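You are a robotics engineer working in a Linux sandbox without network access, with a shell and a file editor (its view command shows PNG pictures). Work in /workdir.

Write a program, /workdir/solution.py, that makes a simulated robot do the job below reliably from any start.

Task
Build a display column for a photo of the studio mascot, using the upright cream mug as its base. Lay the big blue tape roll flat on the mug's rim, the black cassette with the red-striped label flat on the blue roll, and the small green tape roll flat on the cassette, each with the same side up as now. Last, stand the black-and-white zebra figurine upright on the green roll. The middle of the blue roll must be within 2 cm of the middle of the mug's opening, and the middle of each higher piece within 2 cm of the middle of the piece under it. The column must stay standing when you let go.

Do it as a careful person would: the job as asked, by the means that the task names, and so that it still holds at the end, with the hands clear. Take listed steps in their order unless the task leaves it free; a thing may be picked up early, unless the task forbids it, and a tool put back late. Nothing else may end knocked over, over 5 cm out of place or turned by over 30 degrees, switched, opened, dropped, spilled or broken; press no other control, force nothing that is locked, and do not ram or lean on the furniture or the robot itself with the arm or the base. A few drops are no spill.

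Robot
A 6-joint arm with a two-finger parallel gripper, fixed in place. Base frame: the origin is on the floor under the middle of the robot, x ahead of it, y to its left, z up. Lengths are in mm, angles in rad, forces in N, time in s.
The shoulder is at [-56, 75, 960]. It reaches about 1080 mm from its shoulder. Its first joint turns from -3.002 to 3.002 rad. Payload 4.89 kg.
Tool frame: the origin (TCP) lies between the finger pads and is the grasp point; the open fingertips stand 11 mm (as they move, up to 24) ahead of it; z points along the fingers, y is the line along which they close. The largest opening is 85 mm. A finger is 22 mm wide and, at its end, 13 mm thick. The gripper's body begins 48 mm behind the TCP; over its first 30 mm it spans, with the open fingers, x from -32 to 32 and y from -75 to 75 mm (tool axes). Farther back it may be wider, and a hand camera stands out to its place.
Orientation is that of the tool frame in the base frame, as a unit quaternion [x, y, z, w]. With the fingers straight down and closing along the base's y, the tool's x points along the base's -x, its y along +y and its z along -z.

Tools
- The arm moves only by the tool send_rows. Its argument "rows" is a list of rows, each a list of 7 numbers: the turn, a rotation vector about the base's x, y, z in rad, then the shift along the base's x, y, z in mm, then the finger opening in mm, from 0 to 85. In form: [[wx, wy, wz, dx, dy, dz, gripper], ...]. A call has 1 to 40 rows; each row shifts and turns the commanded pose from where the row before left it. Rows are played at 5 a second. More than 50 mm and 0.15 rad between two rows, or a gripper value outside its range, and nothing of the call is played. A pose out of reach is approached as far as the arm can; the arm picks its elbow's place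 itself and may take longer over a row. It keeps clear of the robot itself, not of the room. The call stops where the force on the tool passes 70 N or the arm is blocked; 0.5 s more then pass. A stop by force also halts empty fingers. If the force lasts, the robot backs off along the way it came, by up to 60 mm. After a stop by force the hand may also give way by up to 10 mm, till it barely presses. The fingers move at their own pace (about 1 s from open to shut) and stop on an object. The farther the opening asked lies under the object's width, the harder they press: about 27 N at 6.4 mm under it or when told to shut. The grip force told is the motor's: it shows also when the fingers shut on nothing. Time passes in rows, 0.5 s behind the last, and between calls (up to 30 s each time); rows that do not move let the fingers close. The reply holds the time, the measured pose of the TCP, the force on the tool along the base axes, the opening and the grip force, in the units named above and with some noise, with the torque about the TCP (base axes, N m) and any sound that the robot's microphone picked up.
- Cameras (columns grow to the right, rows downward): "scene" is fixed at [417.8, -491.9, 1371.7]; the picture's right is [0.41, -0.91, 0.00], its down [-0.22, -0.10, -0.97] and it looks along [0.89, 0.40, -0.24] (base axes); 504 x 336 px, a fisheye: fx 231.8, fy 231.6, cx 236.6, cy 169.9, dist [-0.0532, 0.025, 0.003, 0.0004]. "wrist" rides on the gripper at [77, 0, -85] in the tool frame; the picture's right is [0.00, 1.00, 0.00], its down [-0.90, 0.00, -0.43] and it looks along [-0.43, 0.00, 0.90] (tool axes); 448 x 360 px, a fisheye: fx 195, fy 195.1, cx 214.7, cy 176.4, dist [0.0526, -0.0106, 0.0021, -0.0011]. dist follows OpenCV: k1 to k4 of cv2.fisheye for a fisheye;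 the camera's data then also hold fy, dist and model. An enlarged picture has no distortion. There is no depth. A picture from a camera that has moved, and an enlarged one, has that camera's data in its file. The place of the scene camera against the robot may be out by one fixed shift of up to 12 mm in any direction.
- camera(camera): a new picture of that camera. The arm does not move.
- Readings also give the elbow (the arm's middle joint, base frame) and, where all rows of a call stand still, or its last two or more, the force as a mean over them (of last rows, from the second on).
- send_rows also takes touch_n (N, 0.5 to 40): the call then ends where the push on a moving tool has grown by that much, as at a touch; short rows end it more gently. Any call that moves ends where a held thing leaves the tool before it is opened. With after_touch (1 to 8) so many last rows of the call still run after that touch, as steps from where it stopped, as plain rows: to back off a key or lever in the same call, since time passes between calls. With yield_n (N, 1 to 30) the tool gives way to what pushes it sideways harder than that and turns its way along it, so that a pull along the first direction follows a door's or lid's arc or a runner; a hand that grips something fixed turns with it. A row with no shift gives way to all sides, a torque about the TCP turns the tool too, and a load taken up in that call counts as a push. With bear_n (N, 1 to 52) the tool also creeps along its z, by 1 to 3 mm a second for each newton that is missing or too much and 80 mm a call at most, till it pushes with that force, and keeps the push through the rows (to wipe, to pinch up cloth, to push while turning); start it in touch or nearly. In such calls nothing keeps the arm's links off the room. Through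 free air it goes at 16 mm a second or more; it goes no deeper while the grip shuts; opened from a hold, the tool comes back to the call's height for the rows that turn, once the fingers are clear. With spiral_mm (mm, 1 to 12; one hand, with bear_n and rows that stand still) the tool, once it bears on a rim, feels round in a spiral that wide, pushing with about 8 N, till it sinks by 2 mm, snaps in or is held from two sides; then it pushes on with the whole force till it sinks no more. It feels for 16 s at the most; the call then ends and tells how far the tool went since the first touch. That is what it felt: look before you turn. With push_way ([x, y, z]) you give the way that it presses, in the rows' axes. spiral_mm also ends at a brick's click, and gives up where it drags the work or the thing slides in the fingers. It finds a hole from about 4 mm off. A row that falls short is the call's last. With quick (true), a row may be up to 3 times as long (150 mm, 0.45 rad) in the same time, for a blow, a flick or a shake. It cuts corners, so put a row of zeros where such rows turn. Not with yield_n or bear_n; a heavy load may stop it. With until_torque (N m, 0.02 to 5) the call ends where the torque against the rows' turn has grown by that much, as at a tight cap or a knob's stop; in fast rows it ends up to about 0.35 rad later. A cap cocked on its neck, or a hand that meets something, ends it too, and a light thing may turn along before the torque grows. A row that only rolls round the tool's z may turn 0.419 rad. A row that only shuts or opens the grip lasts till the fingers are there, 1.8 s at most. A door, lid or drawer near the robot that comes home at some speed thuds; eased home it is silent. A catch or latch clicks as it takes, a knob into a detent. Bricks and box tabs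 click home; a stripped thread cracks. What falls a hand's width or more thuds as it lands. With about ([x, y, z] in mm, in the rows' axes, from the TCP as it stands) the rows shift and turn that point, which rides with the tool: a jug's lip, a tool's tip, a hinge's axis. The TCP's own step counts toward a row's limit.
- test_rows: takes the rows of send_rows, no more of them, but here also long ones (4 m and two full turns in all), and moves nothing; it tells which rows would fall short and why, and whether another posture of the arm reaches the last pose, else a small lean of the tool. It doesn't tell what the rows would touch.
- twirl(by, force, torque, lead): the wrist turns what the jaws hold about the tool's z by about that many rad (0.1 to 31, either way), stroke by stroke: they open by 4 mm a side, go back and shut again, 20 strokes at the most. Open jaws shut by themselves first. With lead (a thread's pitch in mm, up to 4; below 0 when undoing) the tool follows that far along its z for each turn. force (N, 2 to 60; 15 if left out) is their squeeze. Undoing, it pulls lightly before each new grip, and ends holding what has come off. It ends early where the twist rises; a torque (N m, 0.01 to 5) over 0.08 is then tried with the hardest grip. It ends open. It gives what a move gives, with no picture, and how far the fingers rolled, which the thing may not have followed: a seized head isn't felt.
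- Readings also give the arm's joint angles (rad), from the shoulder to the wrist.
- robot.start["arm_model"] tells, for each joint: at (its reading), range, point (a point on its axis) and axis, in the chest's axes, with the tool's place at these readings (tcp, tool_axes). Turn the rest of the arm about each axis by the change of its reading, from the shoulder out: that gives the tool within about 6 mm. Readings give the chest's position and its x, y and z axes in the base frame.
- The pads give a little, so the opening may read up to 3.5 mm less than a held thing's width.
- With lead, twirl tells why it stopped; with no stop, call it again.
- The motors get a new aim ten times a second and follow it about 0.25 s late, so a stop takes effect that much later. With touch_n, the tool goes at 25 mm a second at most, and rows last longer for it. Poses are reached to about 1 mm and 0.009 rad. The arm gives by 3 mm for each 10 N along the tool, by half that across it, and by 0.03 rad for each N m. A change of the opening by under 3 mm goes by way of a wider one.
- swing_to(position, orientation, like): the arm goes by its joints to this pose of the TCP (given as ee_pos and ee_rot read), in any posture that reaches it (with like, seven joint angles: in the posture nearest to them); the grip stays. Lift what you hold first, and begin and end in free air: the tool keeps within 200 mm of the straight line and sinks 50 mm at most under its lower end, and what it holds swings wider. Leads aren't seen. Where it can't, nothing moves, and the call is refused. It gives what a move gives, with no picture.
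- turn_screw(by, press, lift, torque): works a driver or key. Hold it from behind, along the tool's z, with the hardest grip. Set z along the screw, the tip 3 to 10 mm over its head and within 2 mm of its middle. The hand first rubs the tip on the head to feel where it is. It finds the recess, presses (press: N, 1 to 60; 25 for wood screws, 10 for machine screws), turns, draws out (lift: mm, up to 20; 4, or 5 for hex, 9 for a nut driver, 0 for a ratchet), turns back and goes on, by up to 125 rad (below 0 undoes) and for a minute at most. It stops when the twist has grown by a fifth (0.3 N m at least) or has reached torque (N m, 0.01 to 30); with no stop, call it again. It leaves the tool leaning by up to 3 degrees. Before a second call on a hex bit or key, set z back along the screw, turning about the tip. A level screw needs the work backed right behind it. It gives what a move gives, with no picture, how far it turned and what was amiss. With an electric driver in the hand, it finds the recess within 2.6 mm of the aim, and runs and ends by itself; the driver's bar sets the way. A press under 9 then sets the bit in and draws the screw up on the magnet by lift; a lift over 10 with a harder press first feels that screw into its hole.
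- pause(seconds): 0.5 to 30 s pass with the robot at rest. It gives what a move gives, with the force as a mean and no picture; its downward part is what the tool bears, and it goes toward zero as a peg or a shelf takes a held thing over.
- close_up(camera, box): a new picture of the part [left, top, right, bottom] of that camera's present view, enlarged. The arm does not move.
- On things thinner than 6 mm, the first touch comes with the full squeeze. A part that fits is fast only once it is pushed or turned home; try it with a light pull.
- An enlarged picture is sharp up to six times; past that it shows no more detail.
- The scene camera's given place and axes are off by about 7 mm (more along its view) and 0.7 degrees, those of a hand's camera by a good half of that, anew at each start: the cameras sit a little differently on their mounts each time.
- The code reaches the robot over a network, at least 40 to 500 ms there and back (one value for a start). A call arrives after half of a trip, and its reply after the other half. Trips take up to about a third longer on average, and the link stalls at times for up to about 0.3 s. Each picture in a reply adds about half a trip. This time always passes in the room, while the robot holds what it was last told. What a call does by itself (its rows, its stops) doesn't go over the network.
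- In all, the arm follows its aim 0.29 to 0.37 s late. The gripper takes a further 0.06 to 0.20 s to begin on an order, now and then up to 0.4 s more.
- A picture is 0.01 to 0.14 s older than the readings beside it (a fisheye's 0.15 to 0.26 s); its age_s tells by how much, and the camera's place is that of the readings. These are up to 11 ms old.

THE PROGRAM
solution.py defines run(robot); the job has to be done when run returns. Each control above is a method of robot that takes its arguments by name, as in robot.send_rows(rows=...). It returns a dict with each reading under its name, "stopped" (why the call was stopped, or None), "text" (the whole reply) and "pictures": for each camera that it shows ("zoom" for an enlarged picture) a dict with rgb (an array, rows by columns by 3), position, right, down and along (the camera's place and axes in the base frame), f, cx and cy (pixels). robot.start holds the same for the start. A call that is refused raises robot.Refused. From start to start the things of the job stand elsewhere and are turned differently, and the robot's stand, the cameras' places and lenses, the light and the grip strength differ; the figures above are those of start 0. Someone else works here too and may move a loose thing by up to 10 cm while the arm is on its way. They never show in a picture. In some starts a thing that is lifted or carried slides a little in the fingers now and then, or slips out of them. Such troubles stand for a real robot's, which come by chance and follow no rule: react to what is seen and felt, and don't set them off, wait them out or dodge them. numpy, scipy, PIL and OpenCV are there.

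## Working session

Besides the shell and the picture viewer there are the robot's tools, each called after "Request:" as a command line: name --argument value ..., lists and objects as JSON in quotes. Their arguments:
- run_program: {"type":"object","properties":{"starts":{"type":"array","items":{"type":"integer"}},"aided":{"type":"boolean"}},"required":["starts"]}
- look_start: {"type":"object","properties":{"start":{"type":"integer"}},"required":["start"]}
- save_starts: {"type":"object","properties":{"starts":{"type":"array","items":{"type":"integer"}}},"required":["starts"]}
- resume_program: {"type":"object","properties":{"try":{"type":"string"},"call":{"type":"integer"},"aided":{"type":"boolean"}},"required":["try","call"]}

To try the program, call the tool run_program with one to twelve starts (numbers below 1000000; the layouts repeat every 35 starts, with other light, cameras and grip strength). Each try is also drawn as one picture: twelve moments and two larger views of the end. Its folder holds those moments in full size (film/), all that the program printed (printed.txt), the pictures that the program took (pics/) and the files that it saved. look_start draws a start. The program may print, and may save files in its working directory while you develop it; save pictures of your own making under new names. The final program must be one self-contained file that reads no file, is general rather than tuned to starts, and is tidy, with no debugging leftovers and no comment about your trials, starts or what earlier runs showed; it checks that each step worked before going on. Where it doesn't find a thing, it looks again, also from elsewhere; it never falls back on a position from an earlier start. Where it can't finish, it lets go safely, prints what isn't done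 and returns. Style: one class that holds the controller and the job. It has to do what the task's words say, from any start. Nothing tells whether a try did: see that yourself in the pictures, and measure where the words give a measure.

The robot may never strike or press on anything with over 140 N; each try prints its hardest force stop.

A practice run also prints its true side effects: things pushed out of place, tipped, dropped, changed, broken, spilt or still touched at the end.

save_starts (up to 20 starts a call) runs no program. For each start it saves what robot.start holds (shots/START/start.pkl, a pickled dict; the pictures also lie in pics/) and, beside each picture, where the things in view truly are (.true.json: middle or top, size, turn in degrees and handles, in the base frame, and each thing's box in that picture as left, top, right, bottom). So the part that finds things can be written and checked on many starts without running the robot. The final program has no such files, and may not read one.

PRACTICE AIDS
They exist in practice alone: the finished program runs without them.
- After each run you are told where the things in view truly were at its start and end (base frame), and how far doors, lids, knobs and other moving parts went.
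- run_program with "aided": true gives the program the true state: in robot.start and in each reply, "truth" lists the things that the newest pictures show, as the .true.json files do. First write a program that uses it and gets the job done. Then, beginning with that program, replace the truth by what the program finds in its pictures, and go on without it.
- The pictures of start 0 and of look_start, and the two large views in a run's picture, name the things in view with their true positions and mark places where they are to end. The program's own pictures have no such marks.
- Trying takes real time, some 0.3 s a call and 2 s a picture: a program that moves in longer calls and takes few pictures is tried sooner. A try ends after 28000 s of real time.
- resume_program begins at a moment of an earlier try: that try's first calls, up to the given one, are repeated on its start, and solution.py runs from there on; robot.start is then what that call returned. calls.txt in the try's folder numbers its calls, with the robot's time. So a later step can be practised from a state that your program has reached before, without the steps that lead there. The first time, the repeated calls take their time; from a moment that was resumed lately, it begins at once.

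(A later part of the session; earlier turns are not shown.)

```bash
cd /workdir; cat src/55_looking.py src/50_finding.py
```

```text
    # ---- Looking

    def glare(self, target, eyes):
        """How strongly the lamp shines back from a level face at the target into each eye, from 0 to 1."""
        mirrored = (target - self.apply(self.desk, LAMP)) * [1, 1, -1]
        rays = eyes - target
        angle = np.arccos(rays @ mirrored / np.linalg.norm(rays, axis=-1) / np.linalg.norm(mirrored))
        return np.clip(1.5 - angle / 0.35, 0, 1)

    def view(self, name, points, distances, earlier, slants=(0, 0.2, 0.4)):
        """Takes the camera to where it sees the points well, and otherwise than from the earlier tool poses.
        A slant is the angle between the fingers and the line of sight. What the hand holds stays level."""
        target, tall = points.mean(0), name == "zebra" or np.ptp(points[:, 2]) > 50
        if self.held:
            headings, slants, distances = self.grid(np.arange(24) * np.pi / 12, [-0.1], np.add(distances, 40)).T
            poses = self.frame(0 * UP, headings) @ np.linalg.inv(self.held[1])
        else:
            tilts = (0, 0.3, 0.6, 0.95) if tall else (0, 0.3, 0.6)
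            headings, tilts, slants, distances = self.grid(np.arange(18) * np.pi / 9, tilts, slants, distances).T
            poses = self.hand_pose(0 * UP, headings, tilts)
        rays = np.cos(slants)[:, None] * poses[:, :3, 2] - np.sin(slants)[:, None] * poses[:, :3, 0]
        eyes = target - distances[:, None] * rays
        poses[:, :3, 3] = eyes - poses[:, :3, :3] @ self.mount[:3, 3]
        steep = 0.9 if tall else 0.1
        costs = np.abs(np.arccos(np.clip(-rays[:, 2], -1, 1)) - steep) + 1.5 * self.glare(target, eyes) + distances / 400
        for pose in earlier:
            costs += 1.5 * np.maximum(poses[:, :3, 1] @ pose[:3, 1], 0) ** 2
        numbers, costs = self.rank(poses[:, None], costs, least=14)
        some = points[::len(points) // 12 + 1]
        costs = costs[:60] + [3 * self.hidden(eye, some, (name, "desk"), False).mean() for eye in eyes[numbers[:60]]]
        arrived = self.go_to_any(poses[numbers[costs.argsort()]]) is not None
        earlier.append(self.tool())
        return arrived

    def around(self, pose, reach, step, turns):
        """A pose shifted over a level square grid and turned about the vertical."""
        steps = np.arange(-(reach // step), reach // step + 1) * step
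        x, y, turn = self.grid(steps, steps, turns).T
        return self.frame(pose[:3, 3] + np.stack([x, y, 0 * x], -1), turn) @ self.shifted(pose, -pose[:3, 3])

    def turns(self, name, reach=np.pi):
        """The turns at which to look for a thing, up to reach either way."""
        step = TURN_STEP.get(name, 9)
        return np.arange(-(reach // step), reach // step + 1) * step

    def is_good(self, name, fit):
        pose, share, count = fit
        least_share, least_count = GOOD_FIT[name]
        plain = name == "cassette" and pose[2, 2] < 0.5
        return share > least_share - 0.12 * self.is_askew(pose) and count > least_count / (1 + plain)

    def sight(self, name, picture, poses, span, freedom, tries=3):
        """Searches for a thing at the poses, and returns a good fit if there is one. The cassette is taken
        to show its plain side only if its label is not seen."""
        sides = [np.eye(4), *UPTURNED[name]] if name == "cassette" else [np.eye(4)]
        line_of_sight = (poses.mean(0) - self.eye(picture))[:3, 3]
        for side in sorted(sides, key=lambda side: line_of_sight @ (poses[0] @ side)[:3, 2] > 0):
            fit = self.search(name, picture, poses @ side, span, freedom, tries)
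            if self.is_good(name, fit):
                return fit
        return None

    def observe(self, name, reach=14, freedom=ON_TABLE):
        """Measures a thing from where the hand is, if it lies within reach of where it is thought to be.
        Returns the picture in which it was found."""
        pose = self.places[name]
        picture = self.look_closely(self.apply(pose, self.outline(name, reach)))
        fit = self.sight(name, picture, self.around(pose, reach, 2, self.turns(name, 0.3)), 2, freedom)
        if fit is None:
            return None
        ray = (pose - self.eye(picture))[:3, 3]
        ray /= np.linalg.norm(ray)
        deeper = (fit[0] - pose)[:3, 3] @ ray
        doubtful = abs(ray[2]) < 0.45 and abs(deeper) < 9  # a view from the side tells the distance badly
        self.places[name] = self.shifted(fit[0], -deeper * ray * [1, 1, 0]) if doubtful else fit[0]
        return picture

    def spots(self, area):
        """A close grid of points on an area of the furniture, but for where other furniture stands."""
        xs, ys, height = area
        spots = self.apply(self.desk, self.grid(np.arange(*xs, 4), np.arange(*ys, 4), [height]))
        return spots[self.gap((spots + 25 * UP)[:, None], 0, self.obstacles(ORDER), 20) > 15]

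    def scan(self, names, spots):
        """Looks for things at all the spots from where the hand is, a patch at a time.
        Returns the names and the good fits, best first."""
        found, local = [], self.apply(np.linalg.inv(self.desk), spots)
        patches = np.unique((local - local.min(0) + 1) // 240, axis=0, return_inverse=True)[1].ravel()
        for patch in range(patches.max() + 1):
            some = local[patches == patch]
            corners = self.apply(self.desk, self.grid(*zip(some.min(0) - [45, 45, 0], some.max(0) + [45, 45, 90])))
            picture = self.look_closely(corners)
            for name in names:
                poses = self.desk @ self.frame(some[:, None], self.turns(name)).reshape(-1, 4, 4)
                found.append((name, self.sight(name, picture, poses, 3, ON_TABLE, tries=2)))
        return sorted([item for item in found if item[1]], key=lambda item: -self.merit(item[1]))

    def look_about(self, name):
        """Looks, from where the hand is, for a thing that rests a little way from where it was. Returns its pose."""
        areas = [self.spots(area) for area in (FREE_DESK, BOX_TOP, SHELF_TOP)]
        if name != "mug":
            areas.append(self.around(self.seat(name, 0), 40, 4, [0])[:, :3, 3])
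        areas = [spots[np.linalg.norm((spots - self.places[name][:3, 3])[:, :2], axis=1) < 119] for spots in areas]
        fits = [fit for spots in areas if len(spots) for _, fit in self.scan([name], spots)]
        return max(fits, key=self.merit)[0] if fits else None

    def survey(self, names, areas):
        """Yields the names and fits of the things seen to rest on the areas, from one side after another."""
        earlier = []
        for area in areas * 3:
            spots = self.spots(area)
            if self.view(names[0], spots[::97], (380, 460, 650), earlier, (0.2, 0.35)):
                yield from self.scan(names, spots)

    def covered(self, spots):
        """For each spot on the desk: 1 if something paler than the wood is seen on it, -1 if not, 0 if it is hidden."""
        picture = self.look()
        image = np.dstack([np.log(picture["colour"]) @ np.float32(PALE), picture["clear"] * (picture["rgb"].max(2) < 240)])
        pale, clear = self.sample(image, self.project(picture, spots[:, None] + 5 * UP))[:, 0].T
        seen = (clear > 0.99) & ~self.hidden(self.eye(picture)[:3, 3], spots + 5 * UP, ["desk"])
        return seen * np.sign(pale - np.median(pale[seen] if seen.any() else 0) - 0.55)

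    def examine(self, name, spot):
        """Looks from three sides for a piece that lies in any way about a spot. Returns the best fit."""
        pictures, earlier = [], []
        for _ in range(3):
            self.view(name, spot + self.grid((-30, 0, 30), (-30, 0, 30), [15]), (220, 270, 340), earlier)
            pictures.append(self.look_closely(spot + self.grid((-75, 75), (-75, 75), (0, 50))))
        return self.sight_askew(name, pictures, spot)

    def rummage(self, name):
        """Goes to whatever else lies on the desk, and yields the fits of a piece that has fallen there askew."""
        spots, earlier, votes = self.spots(FREE_DESK), [], []
        for _ in range(4):
            self.view(name, spots[::97], (380, 460), earlier, (0.2, 0.35))
            votes.append(self.covered(spots))
        spots = spots[(np.min(votes, 0) == 0) & (np.max(votes, 0) == 1) | (np.sum(votes, 0) > 1)]
        for _ in range(3):
            distances = np.linalg.norm(spots[:, None] - spots[::7], axis=-1)
            if np.sum(distances < 50, 0).max(initial=0) < 20:
                return
            distances = distances[:, np.sum(distances < 50, 0).argmax()]
            yield self.examine(name, spots[distances < 50].mean(0))
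            spots = spots[distances > 80]

    def locate(self, name, views=3):
        """Goes where a thing is well seen and measures it; looks farther afield if it has been moved."""
        earlier = []
        for _ in range(views):
            self.view(name, self.apply(self.places[name], self.outline(name, levels=(1,))), (170, 210, 260, 340), earlier)
            if self.observe(name):
                return True
            pose = self.look_about(name)
            if pose is not None:
                self.places[name] = pose
                return self.locate(name, views - 1)
        return False

    def guesses(self, name):
        """Yields places where a thing may be, the likeliest first. Each is made when the one before was wrong."""
        place = self.places.get(name)
        if place is not None:
            yield place
            if name != "mug" and np.linalg.norm((place - self.seat(name, 0))[:2, 3]) < 200:
                fit = self.examine(name, self.seat(name, 0)[:3, 3])
                if self.is_good(name, fit):
                    yield fit[0]
        areas = [BOX_TOP, BOX_TOP, SHELF_TOP, FREE_DESK] if name == "zebra" else [FREE_DESK]
        yield from (fit[0] for _, fit in self.survey([name], areas))
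        if name != "mug":
            yield from (fit[0] for fit in self.rummage(name) if self.is_good(name, fit))

    def read_side(self, name):
        """Looks at a roll from above, several times over, to tell which side up it lies."""
        votes, earlier = 0, []
        while abs(votes) < 0.4 and len(earlier) < 5 and not self.is_askew(self.places[name]):
            self.view(name, self.apply(self.places[name], self.outline(name)), (170, 210), earlier)
            picture = self.observe(name)
            votes += self.tape_end(name, picture) if picture else 0
        if votes * self.places[name][2, 2] < -0.25:
            self.places[name] = self.places[name] @ UPTURNED[name][0]

    def find(self, name):
        """Measures a thing where it was last seen, or else searches for it."""
        for self.places[name] in self.guesses(name):
            if self.locate(name):
                if name in ROLLS and name in self.fallen:
                    self.read_side(name)
                return
            del self.places[name]
        raise RuntimeError(f"the {name} was not found")

    def find_things(self):
        """Notes where the things on the desk are, so that the hand keeps clear of them."""
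        missing = ORDER[:4]
        for name, (pose, share, _) in self.survey(missing, [FREE_DESK]):
            others = [self.places[other] for other in ORDER[:4] if other not in missing]
            taken = any(np.linalg.norm((pose - other)[:3, 3]) < 45 for other in others)
            if name in missing and (share > 0.8 or not taken):
                self.places[name] = pose
                missing.remove(name)
            if not missing:
                return
        if ORDER[0] in missing or ORDER[1] in missing:
            raise RuntimeError(f"the {missing[0]} was not found")

    def find_desk(self):
        """Draws the hand back and looks round for the blue roll, then for the desk under it."""
        picture = self.prepare(self.robot.start["pictures"]["wrist"])
        towards = self.tool()[:3, 3] - self.base
        for aside in (0, 0, 0.5, -0.5, 1, -1, 1.6, -1.6, 0):
            roll, share, count = self.sight_roll(picture)
            if share > 0.45 and count > 25:
                towards, aside = roll[:3, 3] - self.base, aside / 4
            heading = np.clip(np.arctan2(towards[1], towards[0]) + aside, -1.8, 1.8)
            goal = self.inverse(self.lookout(heading))[0]
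            self.send(self.forward(self.joint_line(self.joints(), goal, 36))[0], settle=3)
            picture = self.look()
            roll, share, count = self.sight_roll(picture)
            if share > 0.45 and count > 25:
                desk, share, count = self.sight_desk(picture, roll[:3, 3])
                if share > 0.6 and count > 34:
                    self.desk = desk
                    return picture
        raise RuntimeError("the desk with the blue roll was not found")

    def calibrate(self):
        """Finds the camera's true seat from views of the blue roll, near and far and from several sides."""
        name, pictures, earlier = "blue roll", [], []
        views = [((330, 380), (0, 0.1)), ((150, 180), (0.4, 0.5)), ((300, 350), (0.4, 0.5)), ((170, 210), (0, 0.1))]
        for distances, slants in views * 3:
            before = self.places[name]
            self.view(name, self.apply(before, self.outline(name, levels=(1,))), distances, earlier[-3:], slants)
            earlier.append(self.tool())
            picture = self.observe(name, 26, LOOSE)
            if picture:
                pictures.append(picture)
                self.places[name] = self.frame([*self.places[name][:2, 3], DESK_TOP])
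            else:
                self.find_things()
            if len(pictures) >= 4:
                self.mount_error = np.zeros(6)
                self.places[name] = self.fit(name, pictures[-4:], self.places[name], ON_TABLE, 14, calibrate=True)[0]
                pose, share, _ = self.fit(name, pictures[-4:], self.places[name], ON_TABLE, calibrate=True)
                if share > 0.8:
                    self.places[name] = pose
                    return
                self.mount_error = np.zeros(6)
        raise RuntimeError("the hand camera's seat could not be measured")

    # ---- Finding things

    def showing(self, marks, picture, poses):
        """Which of a thing's marks face the camera, for each of its poses."""
        eyes = np.einsum("...i,...ij", self.eye(picture)[:3, 3] - poses[..., :3, 3], poses[..., :3, :3])
        first, second = (eyes @ marks[:, k].T - np.sum(marks[:, k] * marks[:, 0], -1) for k in (3, 4))
        grazing = 0.25 * np.linalg.norm(eyes - marks[:, 0].mean(0), axis=-1, keepdims=True) * ~marks[:, 4].any(-1)
        return (first > grazing) != (second > 0)

    def hidden(self, eye, points, without, by_held=True):
        """Which points lie behind the furniture, another thing or what the hand holds."""
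        obstacles = self.obstacles(without) if self.desk is not None else []
        if by_held and self.held and self.held[0] not in without:
            obstacles += self.prisms(SOLIDS[self.held[0]], self.tool() @ self.held[1])
        rays = points[:, None] + np.linspace(0.17, 1, 40)[:, None] ** 2 * (eye - points)[:, None]
        return self.gap(rays, 0, obstacles, 1) < 0

    def score(self, marks, picture, poses, span):
        """For each pose, how well the colours span mm to either side of the marks agree with them; 1 at best."""
        marks = marks[self.showing(marks, picture, poses[::len(poses) // 200 + 1]).any(0)]
        points = np.concatenate([marks[:, 0] - span * marks[:, 2], marks[:, 0] + span * marks[:, 2]])
        points = np.float32(np.insert(points, 3, 1, axis=1))
        to_camera = np.linalg.inv(self.eye(picture))
        distance = np.median(np.linalg.norm(self.apply(to_camera, self.apply(poses[len(poses) // 2], marks[:, 0])), axis=1))
        blur = np.clip(0.4 * span * picture["f"] / distance, 0.3, 8)
        image = np.dstack([np.log(cv2.GaussianBlur(picture["colour"], (0, 0), blur)), picture["clear"]])
        scores = []
        for some in np.array_split(poses, len(poses) // 1500 + 1):
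            seen = (np.float32(to_camera @ some)[:, :3].reshape(-1, 4) @ points.T).reshape(len(some), 3, -1)
            inside, outside = np.split(self.sample(image, self.lens(picture, seen.swapaxes(1, 2))), 2, axis=1)
            showing = self.showing(marks, picture, some)
            clear = showing & (inside[..., 3] + outside[..., 3] > 1.99)
            contrast = np.clip(np.einsum("nmk,mk->nm", (inside - outside)[..., :3], np.float32(marks[:, 5])), -0.7, 0.7)
            scores.append(np.sum(contrast * clear, 1) / (0.35 * (showing.sum(1) + clear.sum(1)) + 1))
        return np.concatenate(scores)

    def trace(self, name, picture, pose, reach):
        """Looks for each mark's edge within reach mm of where the pose puts it. Returns the marks that have one,
        the rays to their edges in the camera's frame, the size of a pixel there, and how many marks are in view."""
        eye = self.eye(picture)
        marks = self.marks[name][self.showing(self.marks[name], picture, pose)]
        under = self.column[:self.column.index(name)] if name in self.column else ()
        marks = marks[~self.hidden(eye[:3, 3], self.apply(pose, marks[:, 0]), (name, "desk", *under))]
        if name == "zebra":
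            rays = marks[:, :1] + np.linspace(0, 0.5, 30)[:, None] * (np.linalg.solve(pose, eye)[:3, 3] - marks[:, :1])
            depth = np.linalg.norm(rays[:, :, None] - ZEBRA_BALLS[:, :3], axis=-1) / ZEBRA_BALLS[:, 3]
            marks = marks[np.all(depth > 0.85, axis=(1, 2))]
        if not len(marks):
            return marks, np.zeros((0, 3)), np.zeros(0), 0
        to_camera = np.linalg.inv(eye) @ pose
        points = self.apply(to_camera, marks[:, 0])
        along, out = marks[:, 1] @ to_camera[:3, :3].T, marks[:, 2] @ to_camera[:3, :3].T
        across = np.cross(points, along)
        across *= (np.sign(np.sum(across * out, 1)) / np.linalg.norm(across, axis=1))[:, None]
        pixel = np.linalg.norm(points, axis=1) / picture["f"]
        step = max(0.5 * np.median(pixel), 0.2)
        count = int(reach / step) + 2
        offsets = np.arange(-count - 5, count + 6) * step
        spots = (points[:, None, None] + offsets[:, None, None] * across[:, None, None]
                 + np.linspace(-5, 5, 5)[:, None] * step * along[:, None, None])
        pixels = self.lens(picture, spots)
        clear = self.sample(picture["clear"], pixels).min(2)[:, 5:-5] > 0.99
        colour = self.sample(picture["colour"], pixels).mean(2)
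        change = gaussian_filter1d(colour, 2, axis=1, order=1) / (gaussian_filter1d(colour, 5, axis=1) + 1)
        slope = -6 * np.einsum("nmk,nk->nm", change, marks[:, 5])[:, 5:-5]
        peaks = (slope[:, 1:-1] > np.maximum(slope[:, :-2], slope[:, 2:])) & clear[:, 1:-1]
        worth = np.minimum(slope[:, 1:-1], 0.8) * peaks * (1 - 0.5 * (offsets[6:-6] / offsets[6]) ** 2)
        best = worth.argmax(1)
        before, peak, after = (slope[np.arange(len(marks)), best + k] for k in range(3))
        offset = offsets[6 + best] + 0.5 * step * (after - before) / np.maximum(2 * peak - before - after, 1e-6)
        found = worth.max(1) > 0.13
        return marks[found], (points + offset[:, None] * across)[found], pixel[found], np.sum(clear[:, count] | found)

    def fit(self, name, pictures, pose, freedom, reach=5, calibrate=False):
        """Moves a pose, by about freedom at most, until the marks lie on their edges. Returns it, the share of
        the marks in view that do, and their number. With calibrate, the camera's seat is fitted too."""
        pictures = [self.masked(name, picture) for picture in pictures]
        spread = np.concatenate([freedom, MOUNT_SPREAD * calibrate])
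        free = spread > 0
        values = np.concatenate([np.zeros(6), self.mount_error])
        pivot = self.tool() if self.held and self.held[0] == name else self.frame(pose[:3, 3])

        def moved():
            return pivot @ self.nudge(values[:6]) @ np.linalg.solve(pivot, pose)

        def misses(scaled):
            values[free] = scaled * spread[free]
            result = []
            for picture, (marks, rays, pixel, _) in zip(pictures, traces):
                to_camera = np.linalg.inv(self.eye(picture, values[6:])) @ moved()
                normals = np.cross(rays, marks[:, 1] @ to_camera[:3, :3].T)
                miss = np.sum(self.apply(to_camera, marks[:, 0]) * normals, 1) / np.linalg.norm(normals, axis=1)
                result.append(miss / np.maximum(pixel, 0.9))
            return np.concatenate(result)

        def residuals(scaled, tolerance):
            miss = misses(scaled)
            return np.concatenate([miss / (1 + (miss / tolerance) ** 2) ** 0.375, 0.7 * scaled])

        for share in (1, 0.6, 0.35):
            traces = [self.trace(name, picture, moved(), reach * share) for picture in pictures]
            scaled = least_squares(residuals, values[free] / spread[free], args=(2 * share,), max_nfev=30).x
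            agree = int(np.sum(np.abs(misses(scaled)) < 1))
            self.mount_error = values[6:].copy()
        return moved(), agree / max(sum(trace[3] for trace in traces), 1), agree

    def search(self, name, picture, poses, span, freedom, tries=3):
        """Fits a thing from the best few of the poses. Returns the best fit."""
        marks, masked = self.marks[name], self.masked(name, picture)
        if len(poses) > 6000:
            poses = poses[self.score(marks[::len(marks) // 28], masked, poses, span).argsort()[-6000:]]
        scores, ends = self.score(marks, masked, poses, span), marks[::len(marks) // 6, 0]
        fits = []
        for _ in range(tries):
            pose = poses[scores.argmax()]
            fits.append(self.fit(name, [picture], pose, freedom, reach=1.5 * span))
            scores[np.linalg.norm(self.apply(poses, ends) - self.apply(pose, ends), axis=-1).max(1) < 3 * span] = -1
        return max(fits, key=self.merit)

    @staticmethod
    def merit(fit):
        _, share, count = fit
        return share * count ** 0.5

    def sight_askew(self, name, pictures, spot):
        """Looks in pictures from several sides for a piece that leans in any way over a spot on the desk or the column.
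        It starts from random poses and breeds the best of them."""
        count, outline, middle = 50000, self.outline(name)[::3], HEIGHT[name] / 2 * UP
        heading, turn, lean = self.random.uniform(0, 1, (3, count))
        sides = [np.eye(4), UPTURNED[name][0]] if name == "cassette" else [np.eye(4)]
        poses = self.hand_pose(spot, 7 * heading, np.pi - 1.6 * lean ** 1.5)
        poses = poses @ self.frame(0 * UP, 7 * turn) @ self.random.choice(sides, count)
        poses = self.shifted(poses, self.random.normal(0, 12, (count, 3)) - poses[:, :3, :3] @ middle)
        for span in (6, 5, 4, 3, 2):
            if spot[2] < DESK_TOP + 20:
                poses = self.shifted(poses, (DESK_TOP - self.apply(poses, outline)[..., 2].min(1))[:, None] * UP)
            marks = self.marks[name][::3 if len(poses) == count else 1]
            astray = np.linalg.norm((self.apply(poses, [middle])[:, 0] - spot)[:, :2], axis=1) / 60
            scores = np.mean([self.score(marks, picture, poses, span) for picture in pictures], 0) - astray ** 2
            best = poses[scores.argsort()[-200:]]
            poses = best.repeat(20, 0) @ self.nudge(self.random.normal(0, span * LOOSE / [14, 14, 14, 7, 7, 7], (4000, 6)))
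        return max((self.fit(name, pictures, pose, LOOSE) for pose in best[-3:]), key=self.merit)

    def tape_end(self, name, picture):
        """Which way a roll's loose end, a small wedge on its rim, points in a picture from above: about 0.3 if
        anticlockwise, as when it lies right side up, about -0.3 if clockwise, and 0 if it is not seen."""
        place, radius = self.places[name], self.radius(name)
        top = np.append(place[:2, 3], self.span(name, place)[1])
        out = self.frame(0 * UP, np.arange(0, 2 * np.pi, 0.25 / radius))[:, :3, 0]
        pixels = self.project(picture, top + np.arange(radius - 2, radius + 3, 0.125)[:, None, None] * out)
        ray = self.eye(picture)[:3, 3] - top
        if np.hypot(*ray[:2]) > 0.3 * ray[2] or self.sample(picture["clear"], pixels).min() < 0.5:
            return 0
        tint = np.log(gaussian_filter1d(self.sample(picture["colour"], pixels), 1, axis=1)) @ self.marks[name][0, 5]
        ground = np.maximum(tint[-4:].mean(0), np.median(tint[-4:]))
        rim = np.clip((tint - ground) / np.maximum(np.median(tint[:6]) - ground, 0.2), 0.3, 0.7).sum(0) * 0.125 / 0.4
        bulge = rim - median_filter(rim, 100, mode="wrap")
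        wedge = np.roll(bulge, 20 - gaussian_filter1d(bulge, 3, mode="wrap").argmax())
        return np.clip(wedge[:16].mean() - wedge[25:41].mean(), -0.35, 0.35) if wedge[20] > 0.35 else 0

    def sight_desk(self, picture, roll):
        """Looks for the desk about the place where the blue roll lies on it."""
        spots = self.grid(np.arange(-400, -20, 14), np.arange(40, 640, 14), [0])
        turns = self.frame(roll * [1, 1, 0], np.radians(np.arange(0, 360, 2.5)))
        poses = (turns[:, None] @ self.frame(spots)).reshape(-1, 4, 4)
        ahead = np.sum((poses[:, :3, 3] - self.base) * poses[:, :3, 0], 1)
        return self.search("desk", picture, poses[(ahead > 150) & (ahead < 800)], 12, [30, 30, 0, 0, 0, 0.1])

    def sight_roll(self, picture):
        """Looks for the blue roll at the desk's height, anywhere within reach."""
        spots = self.grid(*[np.arange(-1100, 1100, 5)] * 2, [DESK_TOP]) + self.base * [1, 1, 0]
        blue = np.log(picture["colour"]) @ BLUE
        blue = cv2.dilate(np.float32(blue > np.median(blue) + 0.3) * picture["clear"], np.ones((5, 5)))
        band = np.array([[48, 0, 25], [0, 48, 25], [-48, 0, 25], [0, -48, 25]])
        spots = spots[self.sample(blue, self.project(picture, spots.reshape(440, -1, 1, 3) + band)).sum(-1).ravel() > 1.5]
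        return self.search("blue roll", picture, self.frame(spots), 4, ON_TABLE) if len(spots) else (None, 0, 0)
```

```bash
cd /workdir; cat src/10_geometry.py src/30_camera.py src/40_marks.py
```

```text
    # ---- Geometry

    @staticmethod
    def frame(position, turn=0.0):
        """Level poses, turned about the vertical."""
        pose = np.tile(np.eye(4), np.broadcast_shapes(np.shape(position)[:-1], np.shape(turn)) + (1, 1))
        pose[..., 0, 0] = pose[..., 1, 1] = np.cos(turn)
        pose[..., 1, 0], pose[..., 0, 1], pose[..., :3, 3] = np.sin(turn), -np.sin(turn), position
        return pose

    @staticmethod
    def grid(*axes):
        """Every combination of the values, a row each."""
        return np.stack(np.meshgrid(*axes, indexing="ij"), -1).reshape(-1, len(axes)).astype(float)

    @staticmethod
    def turn_of(pose):
        return np.arctan2(pose[1, 0], pose[0, 0])

    @staticmethod
    def apply(pose, points):
        return np.asarray(points) @ np.swapaxes(pose[..., :3, :3], -1, -2) + (
            pose[..., :3, 3] if pose.ndim == 2 else pose[..., None, :3, 3])

    @staticmethod
    def nudge(six):
        """The pose for a shift and a rotation vector."""
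        pose = np.tile(np.eye(4), six.shape[:-1] + (1, 1))
        pose[..., :3, :3], pose[..., :3, 3] = Rotation.from_rotvec(six[..., 3:]).as_matrix(), six[..., :3]
        return pose

    @staticmethod
    def shifted(pose, by):
        pose = pose.copy()
        pose[..., :3, 3] += by
        return pose

    @staticmethod
    def hand_pose(position, heading, tilt):
        """Fingers down, leaning by tilt towards heading; they close along a level line across that heading."""
        heading, tilt = np.broadcast_arrays(heading, tilt)
        pose = np.zeros(heading.shape + (4, 4))
        pose[..., :3, 1] = np.stack([-np.sin(heading), np.cos(heading), 0 * tilt], -1)
        pose[..., :3, 2] = np.stack([np.sin(tilt) * np.cos(heading), np.sin(tilt) * np.sin(heading), -np.cos(tilt)], -1)
        pose[..., :3, 0] = np.cross(pose[..., :3, 1], pose[..., :3, 2])
        pose[..., :3, 3], pose[..., 3, 3] = position, 1
        return pose

    def tool(self):
        pose = np.eye(4)
        pose[:3, :3], pose[:3, 3] = Rotation.from_quat(self.reading["ee_rot"]).as_matrix(), self.reading["ee_pos"]
        return pose

    def joints(self):
        return np.delete(self.reading["joint angles"], 2)

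    # ---- The arm's shape and its clearance

    def forward(self, joints):
        """Tool poses and the centres of balls that cover the arm, for an array of joint angles."""
        swing, lift, bend, pitch, side, roll = np.moveaxis(joints, -1, 0)[..., None]
        ahead = np.concatenate([np.cos(swing), np.sin(swing), 0 * swing], -1)
        beside = np.cross(UP, ahead)
        elbow = self.base + UPPER_ARM * (np.sin(lift) * ahead + np.cos(lift) * UP)
        wrist = elbow + FOREARM * (np.sin(lift + bend) * ahead + np.cos(lift + bend) * UP)
        lean = lift + bend - pitch
        link = np.cos(lean) * ahead - np.sin(lean) * UP
        z = np.sin(side) * np.cross(link, -beside) + np.cos(side) * beside
        x = -np.cos(roll) * link - np.sin(roll) * np.cross(z, link)
        knuckle = wrist + WRIST_SIDE * beside
        root = knuckle + WRIST_LINK * link
        pose = np.zeros(joints.shape[:-1] + (4, 4))
        pose[..., :3, :] = np.stack([x, np.cross(z, x), z, root + HAND_LENGTH * z], -1)
        pose[..., 3, 3] = 1
        balls = [(self.base + 138 * beside + k * (elbow - self.base), 68) for k in np.linspace(0, 1, 7)]
        balls += [(elbow + k * beside, 68) for k in (0, 70, 165)]
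        balls += [(elbow + 7 * beside + k * (wrist - elbow), 46) for k in np.linspace(0.15, 1, 10)]
        balls += [(wrist + k * beside, 46) for k in (-25, 40, 70, 100)]
        balls += [(knuckle + k * link, 45) for k in (-32, 0, 33, 66)]
        balls += [(root + k * z, 43) for k in (-36, -10, 15, 40, 65, 90, 115)]
        return pose, np.stack([b[0] for b in balls], -2), np.array([b[1] for b in balls])

    def inverse(self, poses, posture=1):
        """Joint angles for an array of tool poses, and which poses can be reached. The elbow is up.
        In posture -1 the wrist is flipped, so that it lies above a leaning hand."""
        x, z = poses[..., :3, 0], poses[..., :3, 2]
        root = poses[..., :3, 3] - HAND_LENGTH * z - self.base
        radius = np.maximum(np.hypot(root[..., 0], root[..., 1]), WRIST_SIDE)
        swing = np.arctan2(root[..., 1], root[..., 0]) - np.arcsin(WRIST_SIDE / radius)
        ahead = np.stack([np.cos(swing), np.sin(swing), 0 * swing], -1)
        beside = np.cross(UP, ahead)
        side = posture * np.arccos(np.clip(np.sum(z * beside, -1), -0.999, 0.999))
        link = np.cross(z, beside) / np.sin(side)[..., None]
        wrist = root - WRIST_LINK * link
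        out, high = np.sum(wrist * ahead, -1), wrist[..., 2]
        cosine = (out ** 2 + high ** 2 - UPPER_ARM ** 2 - FOREARM ** 2) / (2 * UPPER_ARM * FOREARM)
        bend = np.arccos(np.clip(cosine, -1, 1))
        lift = np.arctan2(out, high) - np.arctan2(FOREARM * np.sin(bend), UPPER_ARM + FOREARM * np.cos(bend))
        pitch = lift + bend - np.arctan2(-link[..., 2], np.sum(link * ahead, -1))
        roll = np.arctan2(-np.sum(x * np.cross(z, link), -1), -np.sum(x * link, -1))
        joints = np.stack([swing, lift, bend, pitch, side, roll], -1)
        within = np.all((joints > self.limits[:, 0] + 0.04) & (joints < self.limits[:, 1] - 0.04), -1)
        return joints, within & (np.abs(np.sin(side)) > 0.35) & (radius > 230)

    @staticmethod
    def tip_length(opening):
        """How far the fingertips stand ahead of the TCP."""
        return np.sqrt(57.15 ** 2 - (opening / 2 - 5.1) ** 2) - 32.6

    def hand_parts(self, opening, spacing=10):
        """Points on the surface of each part of the hand, in the tool's frame. The first four are the fingertips."""
        def box(*spans):
            grid = self.grid(*[np.linspace(low, high, int(abs(high - low) / spacing) + 2) for low, high in spans])
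            return grid[np.any(np.isclose(grid[..., None], spans), axis=(1, 2))]

        def link(section, start, end):
            return np.concatenate([section + [0, *joint] for joint in np.linspace(start, end, 5)])

        half, tip = opening / 2, self.tip_length(opening)
        ball = box((-8, 8), (-8, 8), (-8, 8))
        ball *= 8 / np.linalg.norm(ball, axis=1, keepdims=True)
        side = [box((-11, 11), (half, half + 7.5), (tip - 37, tip)),
                box((-11, 11), (half + 7.5, half + 13), (tip - 37, tip - 5)),
                box((-12, 12), (half, half + 28), (tip - 56, tip - 39)),
                link(ball, (33, -81), (half + 29, tip - 35 - opening / 8)),
                link(box((-20, 20), (-7, 7), (-7, 7)), (13, -81), (half + 5, tip - 44))]
        angles, z = self.grid(np.arange(24) * np.pi / 12, (-128, -113, -98)).T
        collar = np.stack([53 * np.cos(angles), 53 * np.sin(angles), z], -1)
        camera = self.apply(self.mount, box((-17, 17), (-15, 15), (-30, 0)))
        return [part * [1, sign, 1] for part in side for sign in (1, -1)] + [
            box((-22, 22), (-38, 38), (-100, -46)), box((-54, 32), (-18, 18), (-123, -78)), collar,
            box((38, 75), (-8, 8), (-128, -105)), camera]

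    def obstacles(self, without=()):
        """Upright prisms with rounded corners: pose, half sizes, corner radius."""
        found = [(self.desk @ self.frame([x, y, (foot + top) / 2], np.radians(turn)),
                  np.array([length, width, top - foot]) / 2, 0.0)
                 for name, (x, y, length, width, turn, foot, top) in FURNITURE.items() if name not in without]
        for name, pose in self.places.items():
            if name not in without:
                found += self.prisms(SOLIDS[name], pose)
        return found

    def prisms(self, solids, pose):
        return [(pose @ self.frame(middle), np.array(half, float), radius) for middle, half, radius in solids]

    def gap(self, points, radii, obstacles, enough):
        """For each set of balls, the smallest distance to an obstacle; no more than enough."""
        middle = (points.min(-2) + points.max(-2)) / 2
        bound = (np.linalg.norm(points - middle[:, None], axis=-1) + radii).max(-1)
        smallest = np.full(len(points), float(enough))

        def distance(at, pose, half, radius):
            local = np.abs((at - pose[:3, 3]) @ pose[:3, :3]) - half
            flat = np.hypot(np.maximum(local[..., 0], 0), np.maximum(local[..., 1], 0)) - radius
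            flat += np.minimum(np.maximum(local[..., 0], local[..., 1]), 0)
            return (np.hypot(np.maximum(flat, 0), np.maximum(local[..., 2], 0))
                    + np.minimum(np.maximum(flat, local[..., 2]), 0))

        for obstacle in obstacles:
            near = distance(middle, *obstacle) - bound < smallest
            if near.any():
                smallest[near] = np.minimum(smallest[near], (distance(points[near], *obstacle) - radii).min(-1))
        return smallest

    def landing(self, name, pose):
        """Where a thing that falls straight down from a pose comes to lie flat, with the same side up."""
        under = [other for other in self.column if ORDER.index(other) < ORDER.index(name)]
        solids = self.obstacles(ORDER)
        for other in under:
            solids += self.prisms(SOLIDS[other][:1], self.places[other])
        heights = np.arange(round(self.span(name, pose)[0]) + 8, DESK_TOP - 1, -1)
        drop = self.grid([pose[0, 3]], [pose[1, 3]], heights)
        height = drop[self.gap(drop[:, None], 0, solids, 1) < 0.5, 2].max(initial=DESK_TOP)
        level = self.frame([*pose[:2, 3], height], self.turn_of(pose))
        return level @ UPTURNED[name][0] if self.is_upturned(name, pose) else level

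    def radius(self, name):
        return np.linalg.norm(self.outline(name)[:, :2], axis=1).max()

    def span(self, name, pose):
        """The heights of a thing's lowest and highest points."""
        heights = self.apply(pose, self.outline(name))[:, 2]
        return heights.min(), heights.max()

    @staticmethod
    def is_askew(pose):
        return abs(pose[2, 2]) < 0.993

    @staticmethod
    def is_upturned(name, pose):
        return name != "zebra" and pose[2, 2] < -0.2

    def apart(self, name, first, second):
        """How far apart two poses of a thing are; a round thing's turn does not count."""
        points = self.outline(name) if name in TURN_STEP else np.zeros((1, 3))
        return np.linalg.norm(self.apply(first - second, points), axis=1).max()

    def clearance(self, joints, opening=None, touched=(), enough=40, laden=True):
        """Room around the arm, the hand and what it holds, for each row of joint angles. The fingertips and the
        held piece may meet the things named as touched, and the hand may close round the first of these.
        Room to the mast counts threefold, since the robot keeps clear of that by itself."""
        poses, balls, radii = self.forward(joints)
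        parts = self.hand_parts(self.reading["opening"] if opening is None else opening, 15)
        tips = parts[:4] + ([self.apply(self.held[1], self.outline(self.held[0]))] if self.held and laden else [])
        return np.min([3 * self.gap(balls, radii.max(), self.prisms(MAST, np.eye(4)), enough),
                       self.gap(balls, radii, self.obstacles(), enough),
                       self.gap(self.apply(poses, np.concatenate(parts[4:])), 0, self.obstacles(touched[:1]), enough),
                       self.gap(self.apply(poses, np.concatenate(tips)), 0, self.obstacles(touched), enough)], 0)

    @staticmethod
    def outline(name, margin=0, levels=(-1, 1)):
        """Points around the feet and the tops of a thing's solids, in its own frame."""
        angles = np.linspace(0, 2 * np.pi, 24, endpoint=False) + 0.1
        round_ = np.stack([np.cos(angles), np.sin(angles), 0 * angles], -1)
        square = np.clip(2 * round_, -1, 1)
        return np.concatenate([middle + (square + level * UP) * half + (radius + margin) * round_ for level in levels
                               for middle, half, radius in SOLIDS[name][:1 if name == "mug" else 2]])

    # ---- Pictures

    @staticmethod
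    def camera_pose(picture):
        pose = np.eye(4)
        pose[:3] = np.column_stack([picture[key] for key in ("right", "down", "along", "position")])
        return pose

    def eye(self, picture, mount_error=None):
        """Where the hand camera truly was for a picture."""
        return self.camera_pose(picture) @ self.nudge(self.mount_error if mount_error is None else mount_error)

    @staticmethod
    def lens(picture, seen):
        """Pixels of points given in the camera's frame."""
        flat, depth = seen[..., :2], seen[..., 2:]
        if picture.get("model") == "fisheye":
            radius = np.linalg.norm(flat, axis=-1, keepdims=True) + 1e-9
            angle = np.arctan2(radius, depth)
            flat = flat * (angle / radius * np.polyval(np.float32([*picture["dist"][::-1], 1]), angle ** 2))
        else:
            flat = flat / np.maximum(depth, 1e-3)
        return flat * np.float32([picture["f"], picture.get("fy", picture["f"])]) + np.float32(
            [picture["cx"], picture["cy"]])

    def project(self, picture, points, mount_error=None):
        return self.lens(picture, self.apply(np.linalg.inv(self.eye(picture, mount_error)), points))

    @staticmethod
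    def sample(image, pixels):
        flat = np.clip(pixels, -50, 2000).astype(np.float32).reshape(len(pixels), -1, 2)
        return cv2.remap(image, flat, None, cv2.INTER_LINEAR).reshape(pixels.shape[:-1] + image.shape[2:])

    def prepare(self, picture):
        """Adds a picture's colours as floats and a mask of what is neither the hand nor the lens's rim."""
        height, width = picture["rgb"].shape[:2]
        clear = np.ones((height, width), np.float32)
        if picture.get("model") == "fisheye":
            rows, columns = np.indices((height, width))
            clear[np.hypot(columns - picture["cx"], rows - picture["cy"]) > 1.13 * picture["f"]] = 0
        to_camera = np.linalg.inv(self.mount @ self.nudge(self.mount_error))
        for part in self.hand_parts(np.clip(self.reading["opening"], 0, 85))[:11]:
            seen = self.apply(to_camera, part)
            pixels = np.clip(self.lens(picture, seen[seen[:, 2] > 8]), -5000, 5000)
            cv2.fillConvexPoly(clear, cv2.convexHull(pixels.astype(np.int32)), 0)
        grow = 2 * int(picture["f"] * 0.015) + 1
        return dict(picture, colour=picture["rgb"] + np.float32(12), clear=cv2.erode(clear, np.ones((grow, grow))))

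    @staticmethod
    def masked(name, picture):
        """For the mug, masks all that is blue or green, since that too is paler than the wood."""
        if name != "mug":
            return picture
        red, green, blue = cv2.split(cv2.GaussianBlur(picture["colour"], (0, 0), 1))
        plain = np.float32(np.maximum(green, blue) < 1.1 * red)
        return dict(picture, clear=picture["clear"] * cv2.erode(plain, np.ones((7, 7))))

    def look(self):
        return self.prepare(self.robot.camera(camera="wrist")["pictures"]["wrist"])

    def look_closely(self, points):
        """An enlarged picture that holds the points."""
        wide = self.robot.start["pictures"]["wrist"]
        eye = self.tool() @ self.mount @ self.nudge(self.mount_error)
        pixels = self.lens(wide, self.apply(np.linalg.inv(eye), points))
        size = np.array(wide["rgb"].shape[1::-1])
        half = np.clip(np.ptp(pixels, axis=0).max() / 2 + 4, 36, 150)
        middle = np.clip((pixels.min(0) + pixels.max(0)) / 2, half, size - half)
        box = np.concatenate([middle - half, middle + half]).round().astype(int).tolist()
        return self.prepare(self.robot.close_up(camera="wrist", box=box)["pictures"]["zoom"])

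    # ---- What the things look like

    def make_marks(self):
        """Points on each thing's colour edges, in its own frame. A mark has six rows: its place, the way along
        the edge, the way out across it, the normals of two faces (it shows where just one of them does) and
        the weights of the colour that lies inside."""
        def ring(radius, count):
            angles = np.arange(count) * 2 * np.pi / count
            out = np.stack([np.cos(angles), np.sin(angles), 0 * angles], -1)
            return radius * out, out

        def path(corners, spacing):
            """Points along a line through corners; outside is on its right."""
            points, out = [], []
            for a, b in zip(np.insert(corners[:-1], 2, 0, axis=1), np.insert(corners[1:], 2, 0, axis=1)):
                length = np.linalg.norm(b - a)
                count = max(int(length / spacing), 1)
                points += [a + (b - a) * (k + 0.5) / count for k in range(count)]
                out += [np.cross(b - a, UP) / length] * count
            return np.array(points), np.array(out)

        def marks(*rows):
            return np.stack(np.broadcast_arrays(*rows), 1)

        def flat(shape, height, colour, face=UP):
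            points, out = shape
            return marks(points + height * UP, np.cross(UP, out), out, face, 0 * UP, colour)

        def brim(shape, height, face, colour):
            points, out = shape
            return marks(points + height * UP, np.cross(UP, out), (out + face) / 2 ** 0.5, face, out, colour)

        def walled(shape, height, colour):
            return [brim(shape, height, UP, colour), brim(shape, 0, -UP, colour)]

        def roll(outer, core, height, colour):
            return [*walled(outer, height, colour), flat(core, height, -colour), flat(core, 0, -colour, -UP)]

        def oblong(half, low, high, spacing):
            return path([(-half, low), (half, low), (half, high), (-half, high), (-half, low)], spacing)

        def stripes(sections, table, axes):
            along, middle, radius = np.transpose(sections)
            for (width, corners), side in itertools.product(table, (1, -1)):
                angle, at = (np.interp(np.linspace(0, len(corners) - 1, 200), range(len(corners)), values)
                             for values in np.transpose(corners))
                normal = np.stack([np.cos(np.radians(angle)), side * np.sin(np.radians(angle)), 0 * at], -1)
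                points = np.interp(at, along, radius)[:, None] * normal + np.stack(
                    [np.interp(at, along, middle), 0 * at, at], -1)
                way = np.gradient(points, axis=0)
                steps = np.linalg.norm(way, axis=1)
                some = np.searchsorted(steps.cumsum(), np.arange(2, steps.sum(), 6))
                points, way, normal = (rows[some][:, axes] for rows in (points, way / steps[:, None], normal + 0.2 * UP))
                for out in (np.cross(way, normal), np.cross(normal, way)):
                    yield marks(points + width / 2 * out, way, 0.6 * out, normal, 0 * UP, -BRIGHT)

        mouth, shell = ring(35.5, 20), oblong(49.8, -31.8, 31.6, 7.8)
        keyboard = path([(80, -629), (67, -1050), (179, -1054), (192, -627), (80, -629)], 40)
        found = {
            "desk": [flat(path([(170, 0), (0, 0), (0, -320)], 14), DESK_TOP, 2 * BRIGHT), flat(keyboard, 812, PALE),
                     flat(path([(200, -462), (197, -615)], 20), DESK_TOP, -BRIGHT),
                     flat(path([(214, -630), (208, -970)], 60), DESK_TOP, -BRIGHT)],
            "mug": [*walled(ring(39.4, 56), 94, PALE), brim((mouth[0], -mouth[1]), 94.5, UP, 2 * BRIGHT)],
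            "blue roll": roll(ring(56, 48), ring(41, 40), 25, BLUE),
            "cassette": [brim(shell, 8.7, UP, 0.35 * PALE - BRIGHT), brim(shell, 0, -UP, 0.65 * PALE - 0.75 * BRIGHT),
                         flat(oblong(45.2, 15.2, 29.7, 6), 8.7, BRIGHT),
                         flat(oblong(45.2, -14.7, -2.5, 4), 8.7, RED + BRIGHT)],
            "green roll": roll(ring(31, 40), ring(20.2, 24), 19, GREEN),
            "zebra": [*stripes(NECK, NECK_STRIPES, [0, 1, 2]), *stripes(HEAD, HEAD_STRIPES, [2, 1, 0])],
        }
        return {name: np.concatenate(parts) for name, parts in found.items()}
```

```bash
cd /workdir/dev; cat tr.sh; cat x_log.py; ls /workdir | head -50; ls /workdir/tries 2>/dev/null | tail -20; cat /tmp/n.py
```

```text
#!/bin/bash
# usage: tr.sh TAG [tail]
cut -c1-125 /workdir/runs/$1*/trace.txt | sed -E 's/send_rows //; s/; the commanded pose is now the measured one//' | grep -vE '#[0-9]+ [a-z ]+ 0\.[0-4]' | uniq -f 2 | tail -${2:-40}
import pickle,time,traceback
_NAMES={'mug':'mug','masking tape':'blue roll','cassette':'cassette','insulating tape':'green roll','zebra figurine':'zebra'}
def _truepose(t):
    n=_NAMES[t['name']]; a=np.radians(t['yaw']); p=np.array(t['centre'],float); p[2]=t['foot_top_z'][0]
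    if n=='mug': p[:2]-=19*np.array([np.cos(a),np.sin(a)])
    if n=='zebra': a+=np.pi; p[:2]-=12.5*np.array([np.cos(a),np.sin(a)])
    return ColumnBuilder.frame(p,a)@(UPTURNED[n][0] if t['tilt']>170 else np.eye(4))
class _Spy:
    def __init__(s,r): s._r=r; s.start=r.start; s.Refused=r.Refused; s.truth={}; s.n=0; s.clock=0; s.notes=[]; s.take(r.start)
    def take(s,x):
        T=x.get('truth') or []
        if isinstance(T,dict): T=T.get('things',[])
        for t in T:
            if t['name'] in _NAMES: s.truth[_NAMES[t['name']]]=t
        s.clock=x.get('clock',s.clock)
    def __getattr__(s,k):
        def f(**kw):
            x=getattr(s._r,k)(**kw); s.n+=1; s.take(x)
            if x.get('stopped') and 'as much as was asked' not in x['stopped'] or 'out of reach' in x['text'] or 'thud' in x['text'] or 'sound' in x['text']: _say(s,'!!',k,x.get('stopped'),x.get('ee_pos'),x.get('opening'),x.get('wrist_force'),[l[:150] for l in x['text'].split('\n') if any(w in l for w in('reach','thud','sound','hear'))])
            elif x.get('stopped'): _say(s,'  touch',x.get('ee_pos'),x.get('wrist_force'),x.get('ft_torque'))
            if k=='send_rows': s.notes.append((s.n,kw,{a:v for a,v in x.items() if a not in('pictures','truth')}))
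            return x
        return f
def _deskerr(b,D,spy):
    t=spy.truth.get('zebra')
    return 'zebra at %s'%np.round((np.linalg.inv(D)@_truepose(t))[:2,3]-[328,-1077],1) if t else ''
def _say(spy,*a):
    with open('trace.txt','a') as f: print(spy.n,round(spy.clock),*a,file=f)
def _instrument(robot):
    spy=_Spy(robot); old=None
    if 'RESUME' in globals(): spy.start,old=pickle.load(open('/workdir/runs/%s/log.pkl'%RESUME[0],'rb'))[:2]; old=old[RESUME[1]]; spy.n=old['call']; spy.truth=old['truth']
    b=ColumnBuilder(spy); recs=[]
    if old: b.reading=dict(old['reading'],**robot.start); b.places=dict(old['places']); b.held=old['held']; b.column=list(old['column']); b.desk=old['desk']; b.mount_error=old['mount_error']; b.grip=old['grip']; b.width=old['width']; b.fallen=set(old.get('fallen',ROLLS))
    pass; r1=lambda x:np.round(x,1).tolist()
    def state(): return dict(reading={k:v for k,v in b.reading.items() if k not in('pictures','truth')},places=dict(b.places),held=b.held,column=list(b.column),desk=b.desk,mount_error=b.mount_error.copy(),grip=b.grip,width=b.width,fallen=set(b.fallen),truth=dict(spy.truth),call=spy.n)
    for m in('look','look_closely'):
        def w(*a,_f=getattr(b,m)):
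            p=_f(*a); recs.append(dict(state(),pic={k:v for k,v in p.items() if k not in('colour','clear')},fits=[])); return p
        setattr(b,m,w)
    def fitlog(name,r):
        t=spy.truth.get(name); e=''
        if name=='desk': e=_deskerr(b,r[0],spy)
        if t and r[0] is not None: e='err %s tilt %s/%s'%(r1((r[0]-_truepose(t))[:3,3]),r1(np.degrees(np.arccos(np.clip(r[0][2,2],-1,1)))),t['tilt'])
        if recs: recs[-1]['fits'].append((name,r))
        if r[1]>0.5 or not quiet[0]: _say(spy,'  #%d'%(len(recs)-1),name,round(r[1],2),r[2],e)
    depth=[0]; quiet=[0]
    def tape_end(n,p,_f=b.tape_end):
        v=_f(n,p); _say(spy,' side',n,round(float(v),2),'true tilt',spy.truth.get(n,{}).get('tilt')); return v
    b.tape_end=tape_end
    def scan(*a,_f=b.scan):
        quiet[0]=1; r=_f(*a); quiet[0]=0; return r
    b.scan=scan
    for m in('search','fit','sight_askew'):
        def w(name,*a,_f=getattr(b,m),**k):
            depth[0]+=1; r=_f(name,*a,**k); depth[0]-=1
            if not depth[0]: fitlog(name,r)
            return r
        setattr(b,m,w)
    for m in('pick','put','lower','calibrate','survey','rummage','examine','find_desk','stack','locate','set_aside','turn_over','read_side','carry_beside','check_column','column_stayed','hover','pull_out','flip_wrist','stand_clear','check_hold'):
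        if not hasattr(b,m): continue
        def w(*a,_f=getattr(b,m),_m=m,**k):
            _m=='check_hold' or _say(spy,_m,*[x for x in a if isinstance(x,str)]); r=_f(*a,**k)
            if _m=='calibrate': _say(spy,' mount',r1(b.mount_error*[1,1,1,57,57,57]))
            if _m=='column_stayed' and not r: _say(spy,' NOT stayed')
            if _m=='check_hold' and not r: _say(spy,'!! hold not seen')
            if _m=='lower': _say(spy,' ok' if r else ' NOT OK',b.reading['wrist_force'],b.reading['opening'])
            if _m=='pick': _say(spy,' held',b.reading['opening'],'tilt',r1(np.degrees(np.arccos(min(1,-b.tool()[2,2])))),r1(b.joints()))
            return r
        setattr(b,m,w)
    return spy,b,recs,state
def run(robot):
    spy,b,recs,state=_instrument(robot)
    try: _main(spy,b) if '_main' in globals() else b.work()
    except Exception: _say(spy,traceback.format_exc()); print(traceback.format_exc()[-300:])
    finally: pickle.dump((spy.start,recs),open('log.pkl','wb')); pickle.dump(spy.notes,open('notes.pkl','wb')); _say(spy,'end cpu',round(time.process_time()))
dev
pics
pose.pkl
runs
shots
solution.py
src
start0
tab.py
tab.txt
tab2.py
tab3.py
import pickle,sys,numpy as np
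from scipy.spatial.transform import Rotation as Rot
sys.path.insert(0,'/workdir/dev'); from view import truedesk
np.set_printoptions(suppress=True,precision=1,linewidth=200)
run=sys.argv[1]; a,b=map(int,sys.argv[2:4]); N=pickle.load(open(f'/workdir/runs/{run}/notes.pkl','rb')); prev=None
for n,kw,x in N:
    if a<=n<=b:
        r=np.array(kw['rows']); print(n,'t',x['clock'],'rows',len(r),'sum',r[:,3:6].sum(0),'grip',r[-1,6].round(1),{k:v for k,v in kw.items() if k!='rows'},'->',x['ee_pos'],'z',Rot.from_quat(x['ee_rot']).as_matrix()[:,2].round(2).tolist(),'op',x['opening'],'F',x['wrist_force'],x['ft_torque'])
        if len(sys.argv)>4: print((np.array(prev['ee_pos'])+r[:,3:6].cumsum(0)).round().astype(int).tolist())
    prev=x
```

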